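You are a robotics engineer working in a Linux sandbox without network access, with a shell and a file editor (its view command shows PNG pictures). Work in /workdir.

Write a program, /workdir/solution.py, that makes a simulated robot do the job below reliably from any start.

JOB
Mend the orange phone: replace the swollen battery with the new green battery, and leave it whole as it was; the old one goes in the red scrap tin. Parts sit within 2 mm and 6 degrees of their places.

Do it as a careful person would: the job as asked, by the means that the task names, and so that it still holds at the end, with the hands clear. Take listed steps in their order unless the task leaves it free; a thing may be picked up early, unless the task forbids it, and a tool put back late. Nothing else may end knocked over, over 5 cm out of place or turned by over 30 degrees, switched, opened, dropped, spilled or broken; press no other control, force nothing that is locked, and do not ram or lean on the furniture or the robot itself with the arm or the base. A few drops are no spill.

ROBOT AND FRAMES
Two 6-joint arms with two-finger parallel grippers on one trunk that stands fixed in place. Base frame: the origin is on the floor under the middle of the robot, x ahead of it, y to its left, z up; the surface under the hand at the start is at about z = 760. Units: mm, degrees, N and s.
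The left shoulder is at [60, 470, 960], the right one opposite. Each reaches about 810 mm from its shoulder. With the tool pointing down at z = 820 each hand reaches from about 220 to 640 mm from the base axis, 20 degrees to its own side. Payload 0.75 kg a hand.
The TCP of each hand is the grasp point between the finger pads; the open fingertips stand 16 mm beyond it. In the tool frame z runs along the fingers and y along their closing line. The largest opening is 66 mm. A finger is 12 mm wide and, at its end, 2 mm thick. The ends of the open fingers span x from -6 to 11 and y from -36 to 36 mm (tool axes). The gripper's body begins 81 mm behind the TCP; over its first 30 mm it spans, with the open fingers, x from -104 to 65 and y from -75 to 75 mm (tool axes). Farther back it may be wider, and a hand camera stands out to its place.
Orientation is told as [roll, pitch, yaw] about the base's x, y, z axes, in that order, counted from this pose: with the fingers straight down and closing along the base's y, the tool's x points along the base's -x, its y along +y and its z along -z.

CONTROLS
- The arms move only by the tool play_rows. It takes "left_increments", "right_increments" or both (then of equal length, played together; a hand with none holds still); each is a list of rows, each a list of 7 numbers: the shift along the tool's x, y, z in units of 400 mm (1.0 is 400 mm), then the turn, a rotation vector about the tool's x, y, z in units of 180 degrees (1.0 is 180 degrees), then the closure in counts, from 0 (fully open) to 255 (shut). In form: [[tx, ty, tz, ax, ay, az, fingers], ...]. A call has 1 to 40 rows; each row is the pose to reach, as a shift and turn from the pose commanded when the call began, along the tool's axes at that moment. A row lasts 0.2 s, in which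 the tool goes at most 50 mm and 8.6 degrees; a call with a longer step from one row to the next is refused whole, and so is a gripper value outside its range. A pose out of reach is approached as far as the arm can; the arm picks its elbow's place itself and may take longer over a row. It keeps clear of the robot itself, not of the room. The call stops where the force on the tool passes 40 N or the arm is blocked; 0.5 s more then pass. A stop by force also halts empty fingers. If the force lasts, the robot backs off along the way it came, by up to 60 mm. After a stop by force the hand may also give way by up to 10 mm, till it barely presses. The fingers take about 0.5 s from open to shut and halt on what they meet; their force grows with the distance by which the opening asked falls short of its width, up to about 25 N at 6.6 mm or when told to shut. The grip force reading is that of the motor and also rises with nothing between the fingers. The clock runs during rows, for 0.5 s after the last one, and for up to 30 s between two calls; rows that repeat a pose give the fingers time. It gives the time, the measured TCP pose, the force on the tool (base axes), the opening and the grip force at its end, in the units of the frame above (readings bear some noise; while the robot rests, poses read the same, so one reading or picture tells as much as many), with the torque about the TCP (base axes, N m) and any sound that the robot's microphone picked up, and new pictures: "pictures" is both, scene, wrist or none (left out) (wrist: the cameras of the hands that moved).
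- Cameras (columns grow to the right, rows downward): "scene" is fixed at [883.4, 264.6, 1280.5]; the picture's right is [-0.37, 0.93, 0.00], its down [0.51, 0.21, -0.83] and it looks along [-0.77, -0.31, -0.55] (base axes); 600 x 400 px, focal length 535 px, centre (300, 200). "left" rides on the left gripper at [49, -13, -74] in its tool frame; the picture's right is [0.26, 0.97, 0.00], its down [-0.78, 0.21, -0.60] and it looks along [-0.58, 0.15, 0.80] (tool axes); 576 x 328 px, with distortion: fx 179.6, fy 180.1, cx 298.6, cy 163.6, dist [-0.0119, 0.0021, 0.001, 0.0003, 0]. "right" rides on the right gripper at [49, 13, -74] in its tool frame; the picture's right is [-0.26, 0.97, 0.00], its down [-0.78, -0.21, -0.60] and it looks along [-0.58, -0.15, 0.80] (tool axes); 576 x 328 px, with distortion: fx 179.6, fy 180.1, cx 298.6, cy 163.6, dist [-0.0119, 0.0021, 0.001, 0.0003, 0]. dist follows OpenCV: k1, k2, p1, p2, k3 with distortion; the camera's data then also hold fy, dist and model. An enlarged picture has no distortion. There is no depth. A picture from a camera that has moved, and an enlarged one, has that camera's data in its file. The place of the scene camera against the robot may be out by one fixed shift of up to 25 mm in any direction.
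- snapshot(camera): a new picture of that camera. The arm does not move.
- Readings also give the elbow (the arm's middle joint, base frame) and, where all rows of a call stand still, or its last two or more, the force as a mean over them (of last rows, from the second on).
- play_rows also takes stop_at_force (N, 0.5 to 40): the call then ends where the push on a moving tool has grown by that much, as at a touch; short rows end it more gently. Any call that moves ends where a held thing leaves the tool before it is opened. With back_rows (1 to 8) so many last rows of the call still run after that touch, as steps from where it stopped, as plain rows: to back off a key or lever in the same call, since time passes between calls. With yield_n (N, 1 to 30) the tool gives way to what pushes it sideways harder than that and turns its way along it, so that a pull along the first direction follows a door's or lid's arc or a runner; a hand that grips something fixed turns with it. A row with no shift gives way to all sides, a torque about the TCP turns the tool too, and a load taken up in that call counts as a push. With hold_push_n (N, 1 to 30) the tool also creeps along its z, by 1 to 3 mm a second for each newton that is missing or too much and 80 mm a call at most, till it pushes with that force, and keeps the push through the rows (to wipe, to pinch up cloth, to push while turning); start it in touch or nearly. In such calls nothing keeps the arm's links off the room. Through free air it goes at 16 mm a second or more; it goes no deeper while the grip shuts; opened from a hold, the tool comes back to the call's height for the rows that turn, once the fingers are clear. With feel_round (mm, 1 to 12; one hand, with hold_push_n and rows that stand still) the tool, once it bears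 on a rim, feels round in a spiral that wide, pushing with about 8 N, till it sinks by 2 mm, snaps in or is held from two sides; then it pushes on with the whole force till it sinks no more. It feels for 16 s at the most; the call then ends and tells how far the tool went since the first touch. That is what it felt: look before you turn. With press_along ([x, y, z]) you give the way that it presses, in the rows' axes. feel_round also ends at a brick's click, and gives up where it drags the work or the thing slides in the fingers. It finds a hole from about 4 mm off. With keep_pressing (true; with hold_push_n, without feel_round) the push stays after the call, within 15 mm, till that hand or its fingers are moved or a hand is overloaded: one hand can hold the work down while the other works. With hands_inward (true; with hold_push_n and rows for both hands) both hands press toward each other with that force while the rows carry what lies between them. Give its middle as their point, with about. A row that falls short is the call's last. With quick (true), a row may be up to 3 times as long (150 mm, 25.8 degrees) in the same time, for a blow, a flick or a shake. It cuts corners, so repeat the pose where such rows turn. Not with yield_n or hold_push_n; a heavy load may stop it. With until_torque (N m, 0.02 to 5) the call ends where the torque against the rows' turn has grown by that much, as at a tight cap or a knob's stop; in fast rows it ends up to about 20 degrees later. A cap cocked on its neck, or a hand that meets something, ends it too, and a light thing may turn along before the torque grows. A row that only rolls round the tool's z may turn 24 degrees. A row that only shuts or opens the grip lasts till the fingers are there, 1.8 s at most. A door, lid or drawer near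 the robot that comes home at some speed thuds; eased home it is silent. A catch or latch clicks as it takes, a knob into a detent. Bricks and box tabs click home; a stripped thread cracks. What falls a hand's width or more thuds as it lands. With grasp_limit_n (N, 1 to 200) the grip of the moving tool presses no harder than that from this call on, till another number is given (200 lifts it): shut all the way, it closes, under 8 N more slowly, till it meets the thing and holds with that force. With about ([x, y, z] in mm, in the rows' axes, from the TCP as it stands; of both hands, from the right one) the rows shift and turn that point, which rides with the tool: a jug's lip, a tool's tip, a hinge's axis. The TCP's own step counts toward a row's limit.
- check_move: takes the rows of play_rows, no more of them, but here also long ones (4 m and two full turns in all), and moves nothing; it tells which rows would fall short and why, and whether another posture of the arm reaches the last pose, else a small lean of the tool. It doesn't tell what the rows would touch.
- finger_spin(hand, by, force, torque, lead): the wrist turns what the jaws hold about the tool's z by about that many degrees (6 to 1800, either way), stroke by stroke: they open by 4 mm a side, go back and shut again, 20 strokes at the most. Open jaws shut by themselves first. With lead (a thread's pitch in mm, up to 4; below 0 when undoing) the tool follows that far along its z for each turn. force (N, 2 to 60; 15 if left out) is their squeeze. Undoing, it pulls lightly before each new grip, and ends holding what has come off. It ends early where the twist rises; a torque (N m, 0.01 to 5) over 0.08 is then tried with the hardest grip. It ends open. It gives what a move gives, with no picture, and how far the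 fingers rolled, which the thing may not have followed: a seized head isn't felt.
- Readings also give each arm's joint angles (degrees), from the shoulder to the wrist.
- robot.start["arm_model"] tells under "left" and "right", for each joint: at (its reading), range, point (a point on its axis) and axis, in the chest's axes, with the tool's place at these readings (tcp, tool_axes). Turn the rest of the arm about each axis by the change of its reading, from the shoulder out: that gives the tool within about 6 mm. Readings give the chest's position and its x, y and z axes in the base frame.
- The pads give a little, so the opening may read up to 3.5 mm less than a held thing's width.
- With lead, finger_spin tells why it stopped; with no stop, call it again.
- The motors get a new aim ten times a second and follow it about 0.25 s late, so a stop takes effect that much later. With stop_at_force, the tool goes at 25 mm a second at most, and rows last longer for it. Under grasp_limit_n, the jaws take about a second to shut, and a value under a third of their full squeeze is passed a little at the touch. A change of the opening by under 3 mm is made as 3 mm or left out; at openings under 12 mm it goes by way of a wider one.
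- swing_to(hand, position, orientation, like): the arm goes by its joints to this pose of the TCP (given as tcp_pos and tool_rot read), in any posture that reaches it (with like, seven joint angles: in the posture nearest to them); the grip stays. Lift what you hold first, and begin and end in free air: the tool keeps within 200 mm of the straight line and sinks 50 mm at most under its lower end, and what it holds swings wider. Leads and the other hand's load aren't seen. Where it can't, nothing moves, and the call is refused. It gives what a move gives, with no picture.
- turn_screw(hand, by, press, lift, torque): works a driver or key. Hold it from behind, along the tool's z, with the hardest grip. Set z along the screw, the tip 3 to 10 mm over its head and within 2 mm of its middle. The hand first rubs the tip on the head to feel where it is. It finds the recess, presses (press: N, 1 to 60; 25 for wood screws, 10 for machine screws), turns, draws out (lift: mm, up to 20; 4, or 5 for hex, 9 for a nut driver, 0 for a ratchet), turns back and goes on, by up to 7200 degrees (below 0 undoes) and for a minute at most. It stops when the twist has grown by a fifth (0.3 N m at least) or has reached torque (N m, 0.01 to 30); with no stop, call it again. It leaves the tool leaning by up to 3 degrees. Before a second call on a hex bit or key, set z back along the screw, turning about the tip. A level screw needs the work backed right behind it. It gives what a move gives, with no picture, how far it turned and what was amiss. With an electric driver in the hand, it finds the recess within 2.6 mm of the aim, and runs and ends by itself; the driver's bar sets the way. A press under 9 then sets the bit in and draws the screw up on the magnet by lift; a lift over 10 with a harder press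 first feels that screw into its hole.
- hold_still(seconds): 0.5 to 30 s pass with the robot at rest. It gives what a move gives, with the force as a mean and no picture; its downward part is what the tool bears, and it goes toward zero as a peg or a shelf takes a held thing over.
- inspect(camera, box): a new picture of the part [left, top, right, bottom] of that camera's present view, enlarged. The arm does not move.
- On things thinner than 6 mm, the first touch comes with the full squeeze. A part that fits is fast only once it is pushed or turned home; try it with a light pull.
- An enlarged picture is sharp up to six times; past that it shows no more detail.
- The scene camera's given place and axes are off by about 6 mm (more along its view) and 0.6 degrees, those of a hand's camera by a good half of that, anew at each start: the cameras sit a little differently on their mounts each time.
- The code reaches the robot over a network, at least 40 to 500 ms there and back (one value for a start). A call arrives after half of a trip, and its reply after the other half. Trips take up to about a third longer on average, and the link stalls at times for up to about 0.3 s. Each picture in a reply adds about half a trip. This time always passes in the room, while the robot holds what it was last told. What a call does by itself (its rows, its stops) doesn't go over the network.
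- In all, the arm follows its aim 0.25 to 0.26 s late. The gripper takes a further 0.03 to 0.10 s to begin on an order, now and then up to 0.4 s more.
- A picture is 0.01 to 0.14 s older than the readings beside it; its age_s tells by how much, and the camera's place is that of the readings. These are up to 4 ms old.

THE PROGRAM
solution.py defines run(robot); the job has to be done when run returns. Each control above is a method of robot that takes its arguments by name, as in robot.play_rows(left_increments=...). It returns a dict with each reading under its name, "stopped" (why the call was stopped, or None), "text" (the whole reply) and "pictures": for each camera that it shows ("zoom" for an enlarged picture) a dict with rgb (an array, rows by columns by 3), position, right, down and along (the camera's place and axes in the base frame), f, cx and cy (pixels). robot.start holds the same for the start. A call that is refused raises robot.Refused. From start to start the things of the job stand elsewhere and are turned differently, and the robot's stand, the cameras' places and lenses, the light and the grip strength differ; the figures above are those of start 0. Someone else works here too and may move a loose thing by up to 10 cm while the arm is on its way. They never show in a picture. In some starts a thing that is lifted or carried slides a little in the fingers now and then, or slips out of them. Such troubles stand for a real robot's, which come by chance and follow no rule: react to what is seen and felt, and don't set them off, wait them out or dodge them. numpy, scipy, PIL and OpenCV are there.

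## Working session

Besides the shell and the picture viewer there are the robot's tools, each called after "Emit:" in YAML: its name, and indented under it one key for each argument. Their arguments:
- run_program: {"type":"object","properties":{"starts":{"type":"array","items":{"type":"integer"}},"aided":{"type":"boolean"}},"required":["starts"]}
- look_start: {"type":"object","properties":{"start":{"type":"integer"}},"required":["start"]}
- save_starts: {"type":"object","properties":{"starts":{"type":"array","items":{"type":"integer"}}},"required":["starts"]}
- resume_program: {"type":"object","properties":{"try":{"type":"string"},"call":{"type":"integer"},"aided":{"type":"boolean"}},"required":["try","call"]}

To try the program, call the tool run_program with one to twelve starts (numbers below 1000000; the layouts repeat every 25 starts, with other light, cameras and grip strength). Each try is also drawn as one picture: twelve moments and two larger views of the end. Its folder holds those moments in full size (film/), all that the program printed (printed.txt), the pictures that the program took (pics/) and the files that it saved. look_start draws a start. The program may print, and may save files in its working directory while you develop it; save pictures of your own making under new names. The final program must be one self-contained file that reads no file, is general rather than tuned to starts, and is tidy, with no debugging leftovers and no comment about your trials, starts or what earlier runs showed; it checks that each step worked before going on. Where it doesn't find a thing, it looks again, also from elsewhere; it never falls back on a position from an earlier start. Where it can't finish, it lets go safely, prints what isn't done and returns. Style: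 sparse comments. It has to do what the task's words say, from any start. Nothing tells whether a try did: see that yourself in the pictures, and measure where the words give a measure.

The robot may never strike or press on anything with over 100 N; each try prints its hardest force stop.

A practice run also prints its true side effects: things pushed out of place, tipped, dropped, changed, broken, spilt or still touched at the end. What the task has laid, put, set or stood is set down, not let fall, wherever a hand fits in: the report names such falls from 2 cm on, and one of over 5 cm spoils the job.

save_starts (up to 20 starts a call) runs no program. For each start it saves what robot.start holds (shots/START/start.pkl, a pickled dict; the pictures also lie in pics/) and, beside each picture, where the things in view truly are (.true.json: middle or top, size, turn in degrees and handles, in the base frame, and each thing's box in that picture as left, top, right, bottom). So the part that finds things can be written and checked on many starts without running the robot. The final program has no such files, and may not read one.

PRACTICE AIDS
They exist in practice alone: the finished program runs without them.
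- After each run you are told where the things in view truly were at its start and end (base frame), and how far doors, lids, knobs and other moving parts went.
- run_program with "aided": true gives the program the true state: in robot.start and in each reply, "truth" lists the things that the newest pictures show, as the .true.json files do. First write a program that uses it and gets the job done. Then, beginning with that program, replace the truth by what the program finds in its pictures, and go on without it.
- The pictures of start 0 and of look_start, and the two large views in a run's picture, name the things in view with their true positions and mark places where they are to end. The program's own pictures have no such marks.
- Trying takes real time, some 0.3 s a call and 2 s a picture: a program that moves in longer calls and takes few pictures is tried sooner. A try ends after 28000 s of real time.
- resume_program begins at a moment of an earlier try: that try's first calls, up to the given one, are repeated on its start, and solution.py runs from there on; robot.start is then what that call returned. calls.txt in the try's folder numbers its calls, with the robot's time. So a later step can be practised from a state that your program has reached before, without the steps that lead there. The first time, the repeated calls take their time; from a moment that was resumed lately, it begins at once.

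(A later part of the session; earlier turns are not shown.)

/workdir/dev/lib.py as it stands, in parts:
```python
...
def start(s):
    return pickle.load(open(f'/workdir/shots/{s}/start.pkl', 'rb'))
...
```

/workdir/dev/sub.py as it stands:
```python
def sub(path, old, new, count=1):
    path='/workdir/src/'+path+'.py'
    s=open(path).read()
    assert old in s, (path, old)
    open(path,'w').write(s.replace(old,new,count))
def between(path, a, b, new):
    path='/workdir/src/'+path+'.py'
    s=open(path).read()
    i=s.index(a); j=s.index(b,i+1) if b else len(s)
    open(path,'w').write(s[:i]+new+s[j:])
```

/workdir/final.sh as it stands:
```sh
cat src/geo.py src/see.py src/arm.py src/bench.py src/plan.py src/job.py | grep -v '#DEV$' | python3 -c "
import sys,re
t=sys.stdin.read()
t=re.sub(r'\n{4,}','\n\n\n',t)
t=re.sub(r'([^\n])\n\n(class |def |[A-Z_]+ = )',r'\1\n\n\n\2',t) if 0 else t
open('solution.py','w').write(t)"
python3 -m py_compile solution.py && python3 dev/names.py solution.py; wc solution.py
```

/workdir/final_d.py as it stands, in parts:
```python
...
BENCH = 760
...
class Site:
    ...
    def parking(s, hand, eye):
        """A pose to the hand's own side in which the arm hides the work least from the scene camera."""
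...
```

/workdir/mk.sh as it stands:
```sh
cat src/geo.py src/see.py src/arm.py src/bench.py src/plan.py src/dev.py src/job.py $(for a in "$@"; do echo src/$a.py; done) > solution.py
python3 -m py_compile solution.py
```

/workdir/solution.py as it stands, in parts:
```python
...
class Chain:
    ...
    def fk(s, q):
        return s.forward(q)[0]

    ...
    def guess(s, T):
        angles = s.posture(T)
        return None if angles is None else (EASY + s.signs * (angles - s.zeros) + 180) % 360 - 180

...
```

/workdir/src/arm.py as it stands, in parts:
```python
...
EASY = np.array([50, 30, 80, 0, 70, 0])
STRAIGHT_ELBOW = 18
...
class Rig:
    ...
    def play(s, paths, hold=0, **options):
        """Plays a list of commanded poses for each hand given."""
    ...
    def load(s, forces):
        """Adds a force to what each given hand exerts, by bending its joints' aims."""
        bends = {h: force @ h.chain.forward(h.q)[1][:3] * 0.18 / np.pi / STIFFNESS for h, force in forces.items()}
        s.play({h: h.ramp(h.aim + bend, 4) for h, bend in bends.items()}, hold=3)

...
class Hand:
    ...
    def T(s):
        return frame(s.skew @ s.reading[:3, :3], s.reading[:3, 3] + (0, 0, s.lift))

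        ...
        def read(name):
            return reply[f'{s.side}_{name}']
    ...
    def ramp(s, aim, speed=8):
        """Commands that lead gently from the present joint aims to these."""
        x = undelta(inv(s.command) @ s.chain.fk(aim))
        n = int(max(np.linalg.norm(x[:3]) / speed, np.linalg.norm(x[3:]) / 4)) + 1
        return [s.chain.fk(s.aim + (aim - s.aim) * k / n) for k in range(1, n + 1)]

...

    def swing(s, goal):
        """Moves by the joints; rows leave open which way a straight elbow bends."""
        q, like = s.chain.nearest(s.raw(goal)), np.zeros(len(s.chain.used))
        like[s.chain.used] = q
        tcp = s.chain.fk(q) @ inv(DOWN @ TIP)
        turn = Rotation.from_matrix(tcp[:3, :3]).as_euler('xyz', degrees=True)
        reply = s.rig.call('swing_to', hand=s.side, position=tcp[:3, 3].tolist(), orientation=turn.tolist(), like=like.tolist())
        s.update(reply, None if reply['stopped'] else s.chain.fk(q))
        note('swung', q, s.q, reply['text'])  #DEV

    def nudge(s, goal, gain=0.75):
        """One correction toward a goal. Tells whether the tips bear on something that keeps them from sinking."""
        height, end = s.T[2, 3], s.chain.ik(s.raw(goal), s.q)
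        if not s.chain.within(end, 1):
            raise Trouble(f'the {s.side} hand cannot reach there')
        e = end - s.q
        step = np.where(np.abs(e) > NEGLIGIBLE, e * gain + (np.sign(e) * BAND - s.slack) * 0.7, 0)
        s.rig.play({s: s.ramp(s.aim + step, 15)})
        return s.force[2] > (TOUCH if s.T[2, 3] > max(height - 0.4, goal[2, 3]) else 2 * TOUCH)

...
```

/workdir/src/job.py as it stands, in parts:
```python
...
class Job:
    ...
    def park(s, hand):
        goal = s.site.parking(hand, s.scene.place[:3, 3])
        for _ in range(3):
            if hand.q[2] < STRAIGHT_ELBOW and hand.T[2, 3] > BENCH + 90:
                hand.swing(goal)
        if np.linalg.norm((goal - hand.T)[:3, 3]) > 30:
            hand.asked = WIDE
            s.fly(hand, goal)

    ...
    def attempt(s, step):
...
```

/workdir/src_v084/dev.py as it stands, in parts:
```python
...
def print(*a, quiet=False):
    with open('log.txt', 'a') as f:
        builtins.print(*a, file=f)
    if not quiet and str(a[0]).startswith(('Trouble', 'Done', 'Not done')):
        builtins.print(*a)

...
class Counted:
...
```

```bash
cd /workdir && python3 - <<'E'
exec(open('/workdir/dev/sub.py').read())
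between('arm','    def swing(s, goal):','    def nudge(','''    def flex(s):
        """Bends a straight elbow by itself, since any other move leaves open which way it gives."""
        if s.q[2] < STRAIGHT_ELBOW:
            path = s.ramp(s.aim + (0, 0, STRAIGHT_ELBOW + 12 - s.q[2], 0, 0, 0), 20)
            if path[-1][2, 3] > BENCH + 60:
                s.rig.play({s: path}, hold=1)

''')
sub('job','''        goal = s.site.parking(hand, s.scene.place[:3, 3])
        for _ in range(3):
            if hand.q[2] < STRAIGHT_ELBOW and hand.T[2, 3] > BENCH + 90:
                hand.swing(goal)
''','''        hand.flex()
        goal = s.site.parking(hand, s.scene.place[:3, 3])
''')
E
sed -n 220,236p src/arm.py; cat dev/sub.py
cat > src/x19.py <<'E'


def run(robot):
    robot = Counted(robot)
    job = Job(robot)
    hand = job.hands[1]
    print('start', np.round(hand.q, 1), np.round(hand.T[:3, 3]), 'singular', EASY[2] - hand.chain.zeros[2])
    q0 = hand.q.copy()
    hand.flex()
    print('flexed', np.round(hand.q, 1), np.round(hand.T[:3, 3]))
    job.park(hand)
    print('parked', np.round(hand.q, 1), np.round(hand.T[:3, 3]))
    job.attempt(job.get_ready)
E
sh mk.sh x19
python3 - <<'E'
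import pickle,glob,sys
sys.path.insert(0,'/workdir')
import numpy as np
rows=[]
for f in glob.glob('/workdir/shots/*/start.pkl'):
    s=pickle.load(open(f,'rb'))
    for side in('left','right'):
        rows.append((s[side+'_joint angles'][3], f.split('/')[-2], side, s[side+'_tcp_pos'], s[side+'_joint angles']))
rows.sort()
for r in rows[:8]: print(r)
print(min(r[3][2] for r in rows))
E
```

```text
                path.append(s.chain.fk(here + slack - SAG + surplus))
            q, T = end, goal
        s.rig.play({s: smoothed(s.command, path)}, hold=1)

    def flex(s):
        """Bends a straight elbow by itself, since any other move leaves open which way it gives."""
        if s.q[2] < STRAIGHT_ELBOW:
            path = s.ramp(s.aim + (0, 0, STRAIGHT_ELBOW + 12 - s.q[2], 0, 0, 0), 20)
            if path[-1][2, 3] > BENCH + 60:
                s.rig.play({s: path}, hold=1)

    def nudge(s, goal, gain=0.75):
        """One correction toward a goal. Tells whether the tips bear on something that keeps them from sinking."""
        height, end = s.T[2, 3], s.chain.ik(s.raw(goal), s.q)
        if not s.chain.within(end, 1):
            raise Trouble(f'the {s.side} hand cannot reach there')
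        e = end - s.q
def sub(path, old, new, count=1):
    path='/workdir/src/'+path+'.py'
    s=open(path).read()
    assert old in s, (path, old)
    open(path,'w').write(s.replace(old,new,count))
def between(path, a, b, new):
    path='/workdir/src/'+path+'.py'
    s=open(path).read()
    i=s.index(a); j=s.index(b,i+1) if b else len(s)
    open(path,'w').write(s[:i]+new+s[j:])
(11.0, '240', 'right', [351.6, 15.7, 955.5], [59.0, 60.1, 0.0, 11.0, 0.1, 110.9, 58.7])
(20.7, '27', 'right', [352.5, 11.7, 970.9], [58.7, 53.7, 0.0, 20.7, 0.1, 106.3, 58.5])
(26.4, '34', 'right', [352.4, 7.7, 966.7], [58.5, 51.2, 0.0, 26.4, 0.1, 103.5, 58.3])
(30.7, '15', 'right', [287.2, 24.6, 997.8], [65.3, 45.7, 0.0, 30.7, 0.1, 104.7, 65.0])
(31.4, '1102', 'right', [352.2, 3.1, 966.5], [58.3, 48.6, 0.0, 31.4, 0.0, 101.1, 58.0])
(31.4, '52', 'right', [352.0, 2.8, 966.6], [58.3, 48.5, 0.0, 31.4, 0.0, 101.1, 58.0])
(32.3, '1090', 'right', [285.2, 37.3, 966.9], [66.0, 48.0, 0.0, 32.3, 0.1, 100.7, 65.8])
(33.0, '1034', 'right', [352.4, 0.7, 966.9], [58.1, 47.7, 0.0, 33.0, 0.1, 100.4, 57.9])
955.5
```

Emit:
run_program:
  starts: [240]
  aided: true

```text
start 240: the program crashed; ended at 2 s after 1 calls; force stops 0; side effects: none; picture: runs/095_start240/film.png
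truly, at the start (base frame, mm): orange phone middle [348.0, 165.0, 767.0], turned -75.0 degrees; new green battery middle [305.0, 15.0, 779.0], turned -112.0 degrees; orange battery door middle [334.0, 161.0, 772.0], turned -75.0 degrees; red scrap tin top [388.0, 311.0, 764.0], turned -89.0 degrees; battery rest middle [305.0, 15.0, 768.0], turned -112.0 degrees; red scrap tin middle [388.0, 311.0, 771.0], turned -89.0 degrees; flat screwdriver middle [562.0, -24.0, 765.0], turned 4.0 degrees; star screwdriver middle [562.0, -52.0, 765.0], turned 1.0 degrees; cross-head screwdriver middle [562.0, -80.0, 765.0], turned -2.0 degrees; plastic pry tool middle [560.0, 15.0, 762.0], turned 2.0 degrees; scrap circuit board middle [557.0, 317.0, 765.0], turned -87.0 degrees; cleaning brush middle [570.0, -145.0, 768.0], turned 0.0 degrees; scrap tray middle [560.0, 260.0, 775.0], turned -87.0 degrees; scrap circuit board middle [560.0, 261.0, 765.0], turned -87.0 degrees; scrap circuit board middle [563.0, 205.0, 765.0], turned -87.0 degrees; small steel dish middle [600.0, -225.0, 774.0], turned -90.0 degrees
truly, at the end (base frame, mm): orange phone middle [348.0, 165.0, 767.0], turned -75.0 degrees; new green battery middle [305.0, 15.0, 779.0], turned -112.0 degrees; orange battery door middle [334.0, 161.0, 772.0], turned -75.0 degrees; red scrap tin top [388.0, 311.0, 764.0], turned -89.0 degrees; battery rest middle [305.0, 15.0, 768.0], turned -112.0 degrees; flat screwdriver middle [562.0, -24.0, 765.0], turned 4.0 degrees; star screwdriver middle [562.0, -52.0, 765.0], turned 1.0 degrees; cross-head screwdriver middle [562.0, -80.0, 765.0], turned -2.0 degrees; red scrap tin middle [388.0, 311.0, 771.0], turned -89.0 degrees; plastic pry tool middle [560.0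, 15.0, 762.0], turned 2.0 degrees; cleaning brush middle [570.0, -145.0, 768.0], turned 0.0 degrees; scrap circuit board middle [557.0, 317.0, 765.0], turned -87.0 degrees; scrap tray middle [560.0, 260.0, 775.0], turned -87.0 degrees; scrap circuit board middle [560.0, 261.0, 765.0], turned -87.0 degrees; scrap circuit board middle [563.0, 205.0, 765.0], turned -87.0 degrees; small steel dish middle [600.0, -225.0, 774.0], turned -90.0 degrees
Traceback (most recent call last):
  File "solution.py", line 1772, in run
    job.park(hand)
    ~~~~~~~~^^^^^^
  File "solution.py", line 1342, in park
    goal = s.site.parking(hand, s.scene.place[:3, 3])
  File "solution.py", line 1066, in parking
    options.append((hidden + s.bench.past_ends(T, 70) / 10 + np.linalg.norm((x - 300, y - 280, z - 960)) / 200, T))
                             ^^^^^^^^^^^^^^^^^
AttributeError: 'NoneType' object has no attribute 'past_ends'
```

```bash
cd /workdir && cat runs/095_start240/printed.txt | head; cat runs/095_start240/log.txt | head -5| cut -c1-200; cat > src/x19.py <<'E'


def run(robot):
    robot = Counted(robot)
    job = Job(robot)
    hand = job.hands[1]
    def tell(word):
        print(word, np.round(hand.q, 1), np.round(hand.T[:3, 3]))
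    q0 = hand.q.copy()
    tell('start')
    job.attempt(job.get_ready)
    tell('ready')
    for wrong in (0, 4, 8):
        try:
            job.rig.play({hand: hand.ramp(np.array([50, 50, 30, 0, 105, 50.]), 25)}, hold=1)
            job.rig.play({hand: hand.ramp(np.array([50, 52, 12 - wrong, 0, 105, 50.]), 15)}, hold=3)
        except Trouble as t:
            print('T', t)
        tell('straight')
        try:
            hand.flex()
            tell('flexed')
            job.park(hand)
        except Trouble as t:
            print('T', t)
        tell('parked')
E
sh mk.sh x19
```

```text
Traceback (most recent call last):
  File "solution.py", line 1772, in run
    job.park(hand)
    ~~~~~~~~^^^^^^
  File "solution.py", line 1342, in park
    goal = s.site.parking(hand, s.scene.place[:3, 3])
start [ 59.   60.1  11.    0.1 111.   58.8] [347.  15. 940.] singular 11.260170612877545
flexed [ 59.1  60.8  28.8   0.  111.5  58.7] [319. -29. 856.]
```

Emit:
run_program:
  starts: [240]
  aided: true

```text
start 240: the program ran to its end; ended at 62 s after 26 calls; force stops 0; side effects: none; picture: runs/096_start240/film.png
truly, at the start (base frame, mm): orange phone middle [348.0, 165.0, 767.0], turned -75.0 degrees; new green battery middle [305.0, 15.0, 779.0], turned -112.0 degrees; orange battery door middle [334.0, 161.0, 772.0], turned -75.0 degrees; red scrap tin top [388.0, 311.0, 764.0], turned -89.0 degrees; battery rest middle [305.0, 15.0, 768.0], turned -112.0 degrees; red scrap tin middle [388.0, 311.0, 771.0], turned -89.0 degrees; flat screwdriver middle [562.0, -24.0, 765.0], turned 4.0 degrees; star screwdriver middle [562.0, -52.0, 765.0], turned 1.0 degrees; cross-head screwdriver middle [562.0, -80.0, 765.0], turned -2.0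 degrees; plastic pry tool middle [560.0, 15.0, 762.0], turned 2.0 degrees; scrap circuit board middle [557.0, 317.0, 765.0], turned -87.0 degrees; cleaning brush middle [570.0, -145.0, 768.0], turned 0.0 degrees; scrap tray middle [560.0, 260.0, 775.0], turned -87.0 degrees; scrap circuit board middle [560.0, 261.0, 765.0], turned -87.0 degrees; scrap circuit board middle [563.0, 205.0, 765.0], turned -87.0 degrees; small steel dish middle [600.0, -225.0, 774.0], turned -90.0 degrees
truly, at the end (base frame, mm): orange phone middle [348.0, 165.0, 767.0], turned -75.0 degrees; new green battery middle [305.0, 15.0, 779.0], turned -112.0 degrees; orange battery door middle [334.0, 161.0, 772.0], turned -75.0 degrees; red scrap tin top [388.0, 311.0, 764.0], turned -89.0 degrees; red scrap tin middle [388.0, 311.0, 771.0], turned -89.0 degrees; battery rest middle [305.0, 15.0, 768.0], turned -112.0 degrees; scrap circuit board middle [557.0, 317.0, 765.0], turned -87.0 degrees; scrap tray middle [560.0, 260.0, 775.0], turned -87.0 degrees; scrap circuit board middle [560.0, 261.0, 765.0], turned -87.0 degrees; cleaning brush middle [570.0, -145.0, 768.0], turned 0.0 degrees; scrap circuit board middle [563.0, 205.0, 765.0], turned -87.0 degrees; small steel dish middle [600.0, -225.0, 774.0], turned -90.0 degrees; black test lead plug middle [545.0, -424.0, 797.0], turned -90.0 degrees; black test lead middle [610.0, -332.0, 765.0]; multimeter dial middle [598.0, -440.0, 794.0], turned to 0.0 degrees (shut 0.0, open 100.0); plastic pry tool middle [560.0, 15.0, 762.0], turned 2.0 degrees
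truly, parts that move: multimeter dial turns from 0 (shut) to 100 (open) degrees: 0 at the start, 0 to 0 on the way, 0 at the end
```

```bash
cd /workdir && cut -c1-170 runs/096_start240/log.txt | head -40
```

```text
start [ 59.   60.1  11.    0.1 111.   58.8] [347.  15. 940.]
   left calibration [ 1.7 2.1 -2.4 0.1 -0.2 -0.2] 1.0
   right calibration [ 1.8 1.1 -0.3 0.1 0.2 0.1] 1.0
   #12 left wide phone at [343.4 161.6 762.5 -1.6 2.2 19.5] tip [-5. 29.2 59.4 2.2 -2.2 -4.4] [[0.82, 0.81]]
   #13 left zoom phone at [343.3 161.4 762.6 -2.8 2.9 19.4] tip [-5.6 28.1 59.8 3.5 -2.9 -4.4] 0.94
   left skew [ 3.6 -1.8 -0.1] lift -1.38
   #15 scene phone MOVED to [329.5 189.5 760. 0. 0. 15.1] from [345.1 165.1 760. 0. 0. 19.4] 0
   shift [ 15.6 -24.4 0. ]
   #16 scene phone MOVED to [345.1 165.1 760. 0. 0. 15.1] from [329.5 189.5 760. 0. 0. 15.1] 0
   #16 scene new MOVED to [301.7 12. 776. 0. 0. -22. ] from [286.4 36.3 776. 0. 0. -21.9] 0
   #16 scene tin MOVED to [387.3 312.1 760. 0. 0. -88.9] from [371.7 336.5 760. 0. 0. -88.9] 0
ready [ 45.7  -1.1 106.4   0.2  73.4  46. ] [ 298. -220.  966.]
straight [ 49.8  52.   14.7   0.2 104.1  49.8] [ 431.  -24. 1003.]
flexed [ 49.8  52.2  29.1   0.3 103.8  49.7] [410. -48. 927.]
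parked [ 45.5  -0.8 106.2   0.3  73.7  45.2] [ 299. -221.  965.]
straight [49.8 47.8 18.6  0.2 99.7 49.9] [ 436.  -20. 1027.]
flexed [49.8 47.8 18.6  0.2 99.7 49.9] [ 436.  -20. 1027.]
parked [ 45.4  -1.  106.4   0.3  73.3  44.9] [ 300. -221.  966.]
straight [49.8 44.4 20.7  0.3 96.6 49.9] [ 437.  -17. 1053.]
flexed [49.8 44.4 20.7  0.3 96.6 49.9] [ 437.  -17. 1053.]
parked [ 45.5  -1.2 106.4   0.2  73.3  45.2] [ 300. -221.  967.]
```

```bash
cd /workdir && sh final.sh && cp solution.py final_e.py && cp -r src src_v097 && cat > /tmp/initcheck.py <<'E'
import pickle,glob,sys,time
sys.path.insert(0,'/workdir')
import numpy as np
import final_e as S
class R:
    class Refused(Exception): pass
bad=0
for f in sorted(glob.glob('/workdir/shots/*/start.pkl')):
    r=R(); r.start=pickle.load(open(f,'rb'))
    try:
        j=S.Job(r)
        for h in j.hands:
            for q in ([50,30,80,0,70,0],[20,50,60,20,60,-40],[60,10,100,-30,80,100]):
                g=h.chain.guess(h.chain.fk(np.array(q,float)))
                assert np.abs(g-q).max()<1.5,(g,q)
    except Exception as e:
        bad+=1; print(f,repr(e))
print('bad',bad)
E
python3 /tmp/initcheck.py; grep -n "DEV\|note(\|truth" solution.py | head
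```

```text
undefined []
unused ['_', '__init__', 'run']
attrs never read []
attrs unknown []
 1601  9380 72340 solution.py
bad 0
```

Emit:
run_program:
  starts: [240,249,250,251,252,253]

```text
start 240: the program ran to its end; ended at 332 s after 266 calls; force stops 0; side effects: none; picture: runs/097_start240/film.png
truly, at the start (base frame, mm): orange phone middle [348.0, 165.0, 767.0], turned -75.0 degrees; new green battery middle [305.0, 15.0, 779.0], turned -112.0 degrees; orange battery door middle [334.0, 161.0, 772.0], turned -75.0 degrees; red scrap tin top [388.0, 311.0, 764.0], turned -89.0 degrees; battery rest middle [305.0, 15.0, 768.0], turned -112.0 degrees; red scrap tin middle [388.0, 311.0, 771.0], turned -89.0 degrees; flat screwdriver middle [562.0, -24.0, 765.0], turned 4.0 degrees; star screwdriver middle [562.0, -52.0, 765.0], turned 1.0 degrees; cross-head screwdriver middle [562.0, -80.0, 765.0], turned -2.0 degrees; plastic pry tool middle [560.0, 15.0, 762.0], turned 2.0 degrees; scrap circuit board middle [557.0, 317.0, 765.0], turned -87.0 degrees; cleaning brush middle [570.0, -145.0, 768.0], turned 0.0 degrees; scrap tray middle [560.0, 260.0, 775.0], turned -87.0 degrees; scrap circuit board middle [560.0, 261.0, 765.0], turned -87.0 degrees; scrap circuit board middle [563.0, 205.0, 765.0], turned -87.0 degrees; small steel dish middle [600.0, -225.0, 774.0], turned -90.0 degrees
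truly, at the end (base frame, mm): orange phone middle [348.0, 167.0, 767.0], turned -75.0 degrees; orange battery door middle [334.0, 163.0, 772.0], turned -74.0 degrees; swollen battery middle [392.0, 311.0, 767.0], turned 92.0 degrees; red scrap tin top [388.0, 311.0, 764.0], turned -89.0 degrees; red scrap tin middle [388.0, 311.0, 771.0], turned -89.0 degrees; battery rest middle [305.0, 15.0, 768.0], turned -112.0 degrees; scrap circuit board middle [557.0, 317.0, 765.0], turned -87.0 degrees; scrap tray middle [560.0, 260.0, 775.0], turned -87.0 degrees; scrap circuit board middle [560.0, 261.0, 765.0], turned -87.0 degrees; scrap circuit board middle [563.0, 205.0, 765.0], turned -87.0 degrees; cleaning brush middle [570.0, -145.0, 768.0], turned 0.0 degrees; black test lead plug middle [545.0, -424.0, 797.0], turned -90.0 degrees; small steel dish middle [600.0, -225.0, 774.0], turned -90.0 degrees; black test lead middle [610.0, -332.0, 765.0]; multimeter dial middle [598.0, -440.0, 794.0], turned to 0.0 degrees (shut 0.0, open 100.0); black test probe middle [636.0, -374.0, 766.0], turned 0.0 degrees
truly, parts that move: kitchen scale tare button slides from 0 (shut) to 2 (open) mm: -0 at the start, -0 to -0 on the way, -0 at the end; multimeter dial turns from 0 (shut) to 100 (open) degrees: 0 at the start, 0 to 0 on the way, 0 at the end
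Done.

start 249: the program ran to its end; ended at 428 s after 315 calls; force stops 0; side effects: none; picture: runs/097_start249/film.png
truly, at the start (base frame, mm): orange phone middle [350.0, -36.0, 767.0], turned -90.0 degrees; new green battery middle [488.0, 155.0, 779.0], turned -86.0 degrees; orange battery door middle [335.0, -36.0, 772.0], turned -90.0 degrees; red scrap tin top [361.0, 151.0, 764.0], turned -170.0 degrees; red scrap tin middle [361.0, 151.0, 771.0], turned -170.0 degrees; battery rest middle [488.0, 155.0, 768.0], turned -86.0 degrees; cross-head screwdriver middle [612.0, -30.0, 765.0], turned -2.0 degrees; scrap circuit board middle [613.0, 255.0, 765.0], turned -87.0 degrees; cleaning brush middle [620.0, -95.0, 768.0], turned 0.0 degrees; star screwdriver middle [612.0, -2.0, 765.0], turned 1.0 degrees; scrap tray middle [610.0, 310.0, 775.0], turned -87.0 degrees; scrap circuit board middle [610.0, 311.0, 765.0], turned -87.0 degrees; flat screwdriver middle [612.0, 26.0, 765.0], turned 4.0 degrees; plastic pry tool middle [610.0, 65.0, 762.0], turned 2.0 degrees; scrap circuit board middle [607.0, 367.0, 765.0], turned -87.0 degrees; small steel dish middle [650.0, -175.0, 774.0], turned -90.0 degrees
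truly, at the end (base frame, mm): orange phone middle [355.0, -28.0, 767.0], turned -90.0 degrees; orange battery door middle [339.0, -28.0, 772.0], turned -90.0 degrees; swollen battery middle [362.0, 152.0, 767.0], turned 101.0 degrees; red scrap tin top [361.0, 151.0, 764.0], turned -170.0 degrees; red scrap tin middle [361.0, 151.0, 771.0], turned -170.0 degrees; black test lead plug middle [595.0, -374.0, 797.0], turned -90.0 degrees; red test lead plug middle [595.0, -406.0, 797.0], turned -90.0 degrees; multimeter dial middle [648.0, -390.0, 794.0], turned to 0.0 degrees (shut 0.0, open 100.0); battery rest middle [488.0, 155.0, 768.0], turned -86.0 degrees; cleaning brush middle [620.0, -95.0, 768.0], turned 0.0 degrees; black test lead middle [660.0, -282.0, 765.0]; multimeter middle [650.0, -390.0, 775.0], turned -90.0 degrees; small steel dish middle [650.0, -175.0, 774.0], turned -90.0 degrees; cross-head screwdriver middle [612.0, -30.0, 765.0], turned -2.0 degrees; black test probe middle [686.0, -324.0, 766.0], turned 0.0 degrees
truly, parts that move: multimeter dial turns from 0 (shut) to 100 (open) degrees: 0 at the start, 0 to 0 on the way, 0 at the end
Trouble: the door lies elsewhere
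Done.

start 250: the program ran to its end; ended at 382 s after 295 calls; force stops 0; side effects: none; picture: runs/097_start250/film.png
truly, at the start (base frame, mm): orange phone middle [422.0, 54.0, 767.0], turned -109.0 degrees; new green battery middle [419.0, -75.0, 779.0], turned -59.0 degrees; orange battery door middle [408.0, 59.0, 772.0], turned -109.0 degrees; red scrap tin top [437.0, 191.0, 764.0], turned -97.0 degrees; red scrap tin middle [437.0, 191.0, 771.0], turned -97.0 degrees; battery rest middle [419.0, -75.0, 768.0], turned -59.0 degrees; scrap circuit board middle [607.0, 267.0, 765.0], turned -87.0 degrees; scrap tray middle [610.0, 210.0, 775.0], turned -87.0 degrees; scrap circuit board middle [610.0, 211.0, 765.0], turned -87.0 degrees; scrap circuit board middle [613.0, 155.0, 765.0], turned -87.0 degrees; flat screwdriver middle [612.0, -74.0, 765.0], turned 4.0 degrees; star screwdriver middle [612.0, -102.0, 765.0], turned 1.0 degrees; cross-head screwdriver middle [612.0, -130.0, 765.0], turned -2.0 degrees; plastic pry tool middle [610.0, -35.0, 762.0], turned 2.0 degrees; cleaning brush middle [620.0, -195.0, 768.0], turned 0.0 degrees
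truly, at the end (base frame, mm): orange phone middle [424.0, 54.0, 767.0], turned -109.0 degrees; orange battery door middle [409.0, 59.0, 772.0], turned -108.0 degrees; swollen battery middle [436.0, 189.0, 767.0], turned 113.0 degrees; red scrap tin top [437.0, 191.0, 764.0], turned -97.0 degrees; red scrap tin middle [437.0, 191.0, 771.0], turned -97.0 degrees; battery rest middle [419.0, -75.0, 768.0], turned -59.0 degrees; scrap tray middle [610.0, 210.0, 775.0], turned -87.0 degrees; scrap circuit board middle [607.0, 267.0, 765.0], turned -87.0 degrees; cleaning brush middle [620.0, -195.0, 768.0], turned 0.0 degrees; scrap circuit board middle [613.0, 155.0, 765.0], turned -87.0 degrees; cross-head screwdriver middle [612.0, -130.0, 765.0], turned -2.0 degrees; black test lead plug middle [595.0, -474.0, 797.0], turned -90.0 degrees; star screwdriver middle [612.0, -102.0, 765.0], turned 1.0 degrees; small steel dish middle [650.0, -275.0, 774.0], turned -90.0 degrees; red test lead plug middle [595.0, -506.0, 797.0], turned -90.0 degrees; flat screwdriver middle [612.0, -74.0, 765.0], turned 4.0 degrees
truly, parts that move: kitchen scale tare button slides from 0 (shut) to 2 (open) mm: -0 at the start, -0 to -0 on the way, -0 at the end; multimeter dial turns from 0 (shut) to 100 (open) degrees: 0 at the start, 0 to 0 on the way, 0 at the end
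Trouble: the door lies elsewhere
Done.

start 251: the program ran to its end; ended at 356 s after 293 calls; force stops 0; side effects: none; picture: runs/097_start251/film.png
truly, at the start (base frame, mm): orange phone middle [401.0, 51.0, 767.0], turned -93.0 degrees; new green battery middle [378.0, -91.0, 779.0], turned -107.0 degrees; orange battery door middle [386.0, 52.0, 772.0], turned -93.0 degrees; red scrap tin top [416.0, 177.0, 764.0], turned 42.0 degrees; battery rest middle [378.0, -91.0, 768.0], turned -107.0 degrees; red scrap tin middle [416.0, 177.0, 771.0], turned 42.0 degrees; star screwdriver middle [662.0, -102.0, 765.0], turned 1.0 degrees; cross-head screwdriver middle [662.0, -130.0, 765.0], turned -2.0 degrees; scrap circuit board middle [657.0, 267.0, 765.0], turned -87.0 degrees; flat screwdriver middle [662.0, -74.0, 765.0], turned 4.0 degrees; scrap tray middle [660.0, 210.0, 775.0], turned -87.0 degrees; scrap circuit board middle [660.0, 211.0, 765.0], turned -87.0 degrees; scrap circuit board middle [663.0, 155.0, 765.0], turned -87.0 degrees; cleaning brush middle [670.0, -195.0, 768.0], turned 0.0 degrees; plastic pry tool middle [660.0, -35.0, 762.0], turned 2.0 degrees
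truly, at the end (base frame, mm): orange phone middle [402.0, 51.0, 767.0], turned -93.0 degrees; orange battery door middle [387.0, 52.0, 772.0], turned -93.0 degrees; swollen battery middle [417.0, 175.0, 767.0], turned 102.0 degrees; red scrap tin top [416.0, 177.0, 764.0], turned 42.0 degrees; battery rest middle [378.0, -91.0, 768.0], turned -107.0 degrees; red scrap tin middle [416.0, 177.0, 771.0], turned 42.0 degrees; scrap tray middle [660.0, 210.0, 775.0], turned -87.0 degrees; scrap circuit board middle [660.0, 211.0, 765.0], turned -87.0 degrees; scrap circuit board middle [657.0, 267.0, 765.0], turned -87.0 degrees; scrap circuit board middle [663.0, 155.0, 765.0], turned -87.0 degrees; cleaning brush middle [670.0, -195.0, 768.0], turned 0.0 degrees; cross-head screwdriver middle [662.0, -130.0, 765.0], turned -2.0 degrees; black test lead plug middle [645.0, -474.0, 797.0], turned -90.0 degrees; star screwdriver middle [662.0, -102.0, 765.0], turned 1.0 degrees; flat screwdriver middle [662.0, -74.0, 765.0], turned 4.0 degrees
truly, parts that move: kitchen scale tare button slides from 0 (shut) to 2 (open) mm: -0 at the start, -0 to -0 on the way, -0 at the end
Done.

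start 252: the program ran to its end; ended at 370 s after 284 calls; force stops 0; side effects: none; picture: runs/097_start252/film.png
truly, at the start (base frame, mm): orange phone middle [379.0, 154.0, 767.0], turned -57.0 degrees; new green battery middle [327.0, 46.0, 779.0], turned -109.0 degrees; orange battery door middle [367.0, 146.0, 772.0], turned -57.0 degrees; red scrap tin top [391.0, 320.0, 764.0], turned -116.0 degrees; battery rest middle [327.0, 46.0, 768.0], turned -109.0 degrees; red scrap tin middle [391.0, 320.0, 771.0], turned -116.0 degrees; cross-head screwdriver middle [612.0, -30.0, 765.0], turned -2.0 degrees; star screwdriver middle [612.0, -2.0, 765.0], turned 1.0 degrees; flat screwdriver middle [612.0, 26.0, 765.0], turned 4.0 degrees; cleaning brush middle [620.0, -95.0, 768.0], turned 0.0 degrees; plastic pry tool middle [610.0, 65.0, 762.0], turned 2.0 degrees; scrap circuit board middle [607.0, 367.0, 765.0], turned -87.0 degrees; scrap tray middle [610.0, 310.0, 775.0], turned -87.0 degrees; scrap circuit board middle [610.0, 311.0, 765.0], turned -87.0 degrees; small steel dish middle [650.0, -175.0, 774.0], turned -90.0 degrees; scrap circuit board middle [613.0, 255.0, 765.0], turned -87.0 degrees
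truly, at the end (base frame, mm): orange phone middle [381.0, 153.0, 767.0], turned -57.0 degrees; orange battery door middle [368.0, 145.0, 772.0], turned -57.0 degrees; swollen battery middle [390.0, 321.0, 767.0], turned 95.0 degrees; red scrap tin top [391.0, 320.0, 764.0], turned -116.0 degrees; red scrap tin middle [391.0, 320.0, 771.0], turned -116.0 degrees; battery rest middle [327.0, 46.0, 768.0], turned -109.0 degrees; black test lead plug middle [595.0, -374.0, 797.0], turned -90.0 degrees; red test lead plug middle [595.0, -406.0, 797.0], turned -90.0 degrees; scrap tray middle [610.0, 310.0, 775.0], turned -87.0 degrees; scrap circuit board middle [610.0, 311.0, 765.0], turned -87.0 degrees; scrap circuit board middle [613.0, 255.0, 765.0], turned -87.0 degrees; scrap circuit board middle [607.0, 367.0, 765.0], turned -87.0 degrees; multimeter dial middle [648.0, -390.0, 794.0], turned to 0.0 degrees (shut 0.0, open 100.0); cleaning brush middle [620.0, -95.0, 768.0], turned 0.0 degrees; black test lead middle [660.0, -282.0, 765.0]; small steel dish middle [650.0, -175.0, 774.0], turned -90.0 degrees
truly, parts that move: multimeter dial turns from 0 (shut) to 100 (open) degrees: 0 at the start, 0 to 0 on the way, 0 at the end
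Done.

start 253: the program ran to its end; ended at 394 s after 314 calls; force stops 0; side effects: none; picture: runs/097_start253/film.png
truly, at the start (base frame, mm): orange phone middle [378.0, -152.0, 767.0], turned -83.0 degrees; new green battery middle [411.0, -50.0, 779.0], turned -75.0 degrees; orange battery door middle [363.0, -154.0, 772.0], turned -83.0 degrees; red scrap tin top [451.0, 126.0, 764.0], turned -44.0 degrees; red scrap tin middle [451.0, 126.0, 771.0], turned -44.0 degrees; battery rest middle [411.0, -50.0, 768.0], turned -75.0 degrees; scrap circuit board middle [663.0, 155.0, 765.0], turned -87.0 degrees; scrap tray middle [660.0, 210.0, 775.0], turned -87.0 degrees; scrap circuit board middle [660.0, 211.0, 765.0], turned -87.0 degrees; scrap circuit board middle [657.0, 267.0, 765.0], turned -87.0 degrees; plastic pry tool middle [660.0, -35.0, 762.0], turned 2.0 degrees; flat screwdriver middle [662.0, -74.0, 765.0], turned 4.0 degrees; star screwdriver middle [662.0, -102.0, 765.0], turned 1.0 degrees; cross-head screwdriver middle [662.0, -130.0, 765.0], turned -2.0 degrees; cleaning brush middle [670.0, -195.0, 768.0], turned 0.0 degrees
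truly, at the end (base frame, mm): orange phone middle [380.0, -151.0, 767.0], turned -83.0 degrees; new green battery middle [370.0, -152.0, 769.0], turned -82.0 degrees; orange battery door middle [365.0, -153.0, 772.0], turned -82.0 degrees; swollen battery middle [453.0, 125.0, 767.0], turned 137.0 degrees; red scrap tin top [452.0, 126.0, 764.0], turned -44.0 degrees; red scrap tin middle [452.0, 126.0, 771.0], turned -44.0 degrees; battery rest middle [411.0, -50.0, 768.0], turned -75.0 degrees; cleaning brush middle [670.0, -195.0, 768.0], turned 0.0 degrees; scrap tray middle [660.0, 210.0, 775.0], turned -87.0 degrees; cross-head screwdriver middle [662.0, -130.0, 765.0], turned -2.0 degrees; black test lead plug middle [645.0, -474.0, 797.0], turned -90.0 degrees; star screwdriver middle [662.0, -102.0, 765.0], turned 1.0 degrees; red test lead plug middle [645.0, -506.0, 797.0], turned -90.0 degrees; flat screwdriver middle [662.0, -74.0, 765.0], turned 4.0 degrees; small steel dish middle [700.0, -275.0, 774.0], turned -90.0 degrees
truly, parts that move: multimeter dial turns from 0 (shut) to 100 (open) degrees: 0 at the start, 0 to 0 on the way, 0 at the end
Done.
```

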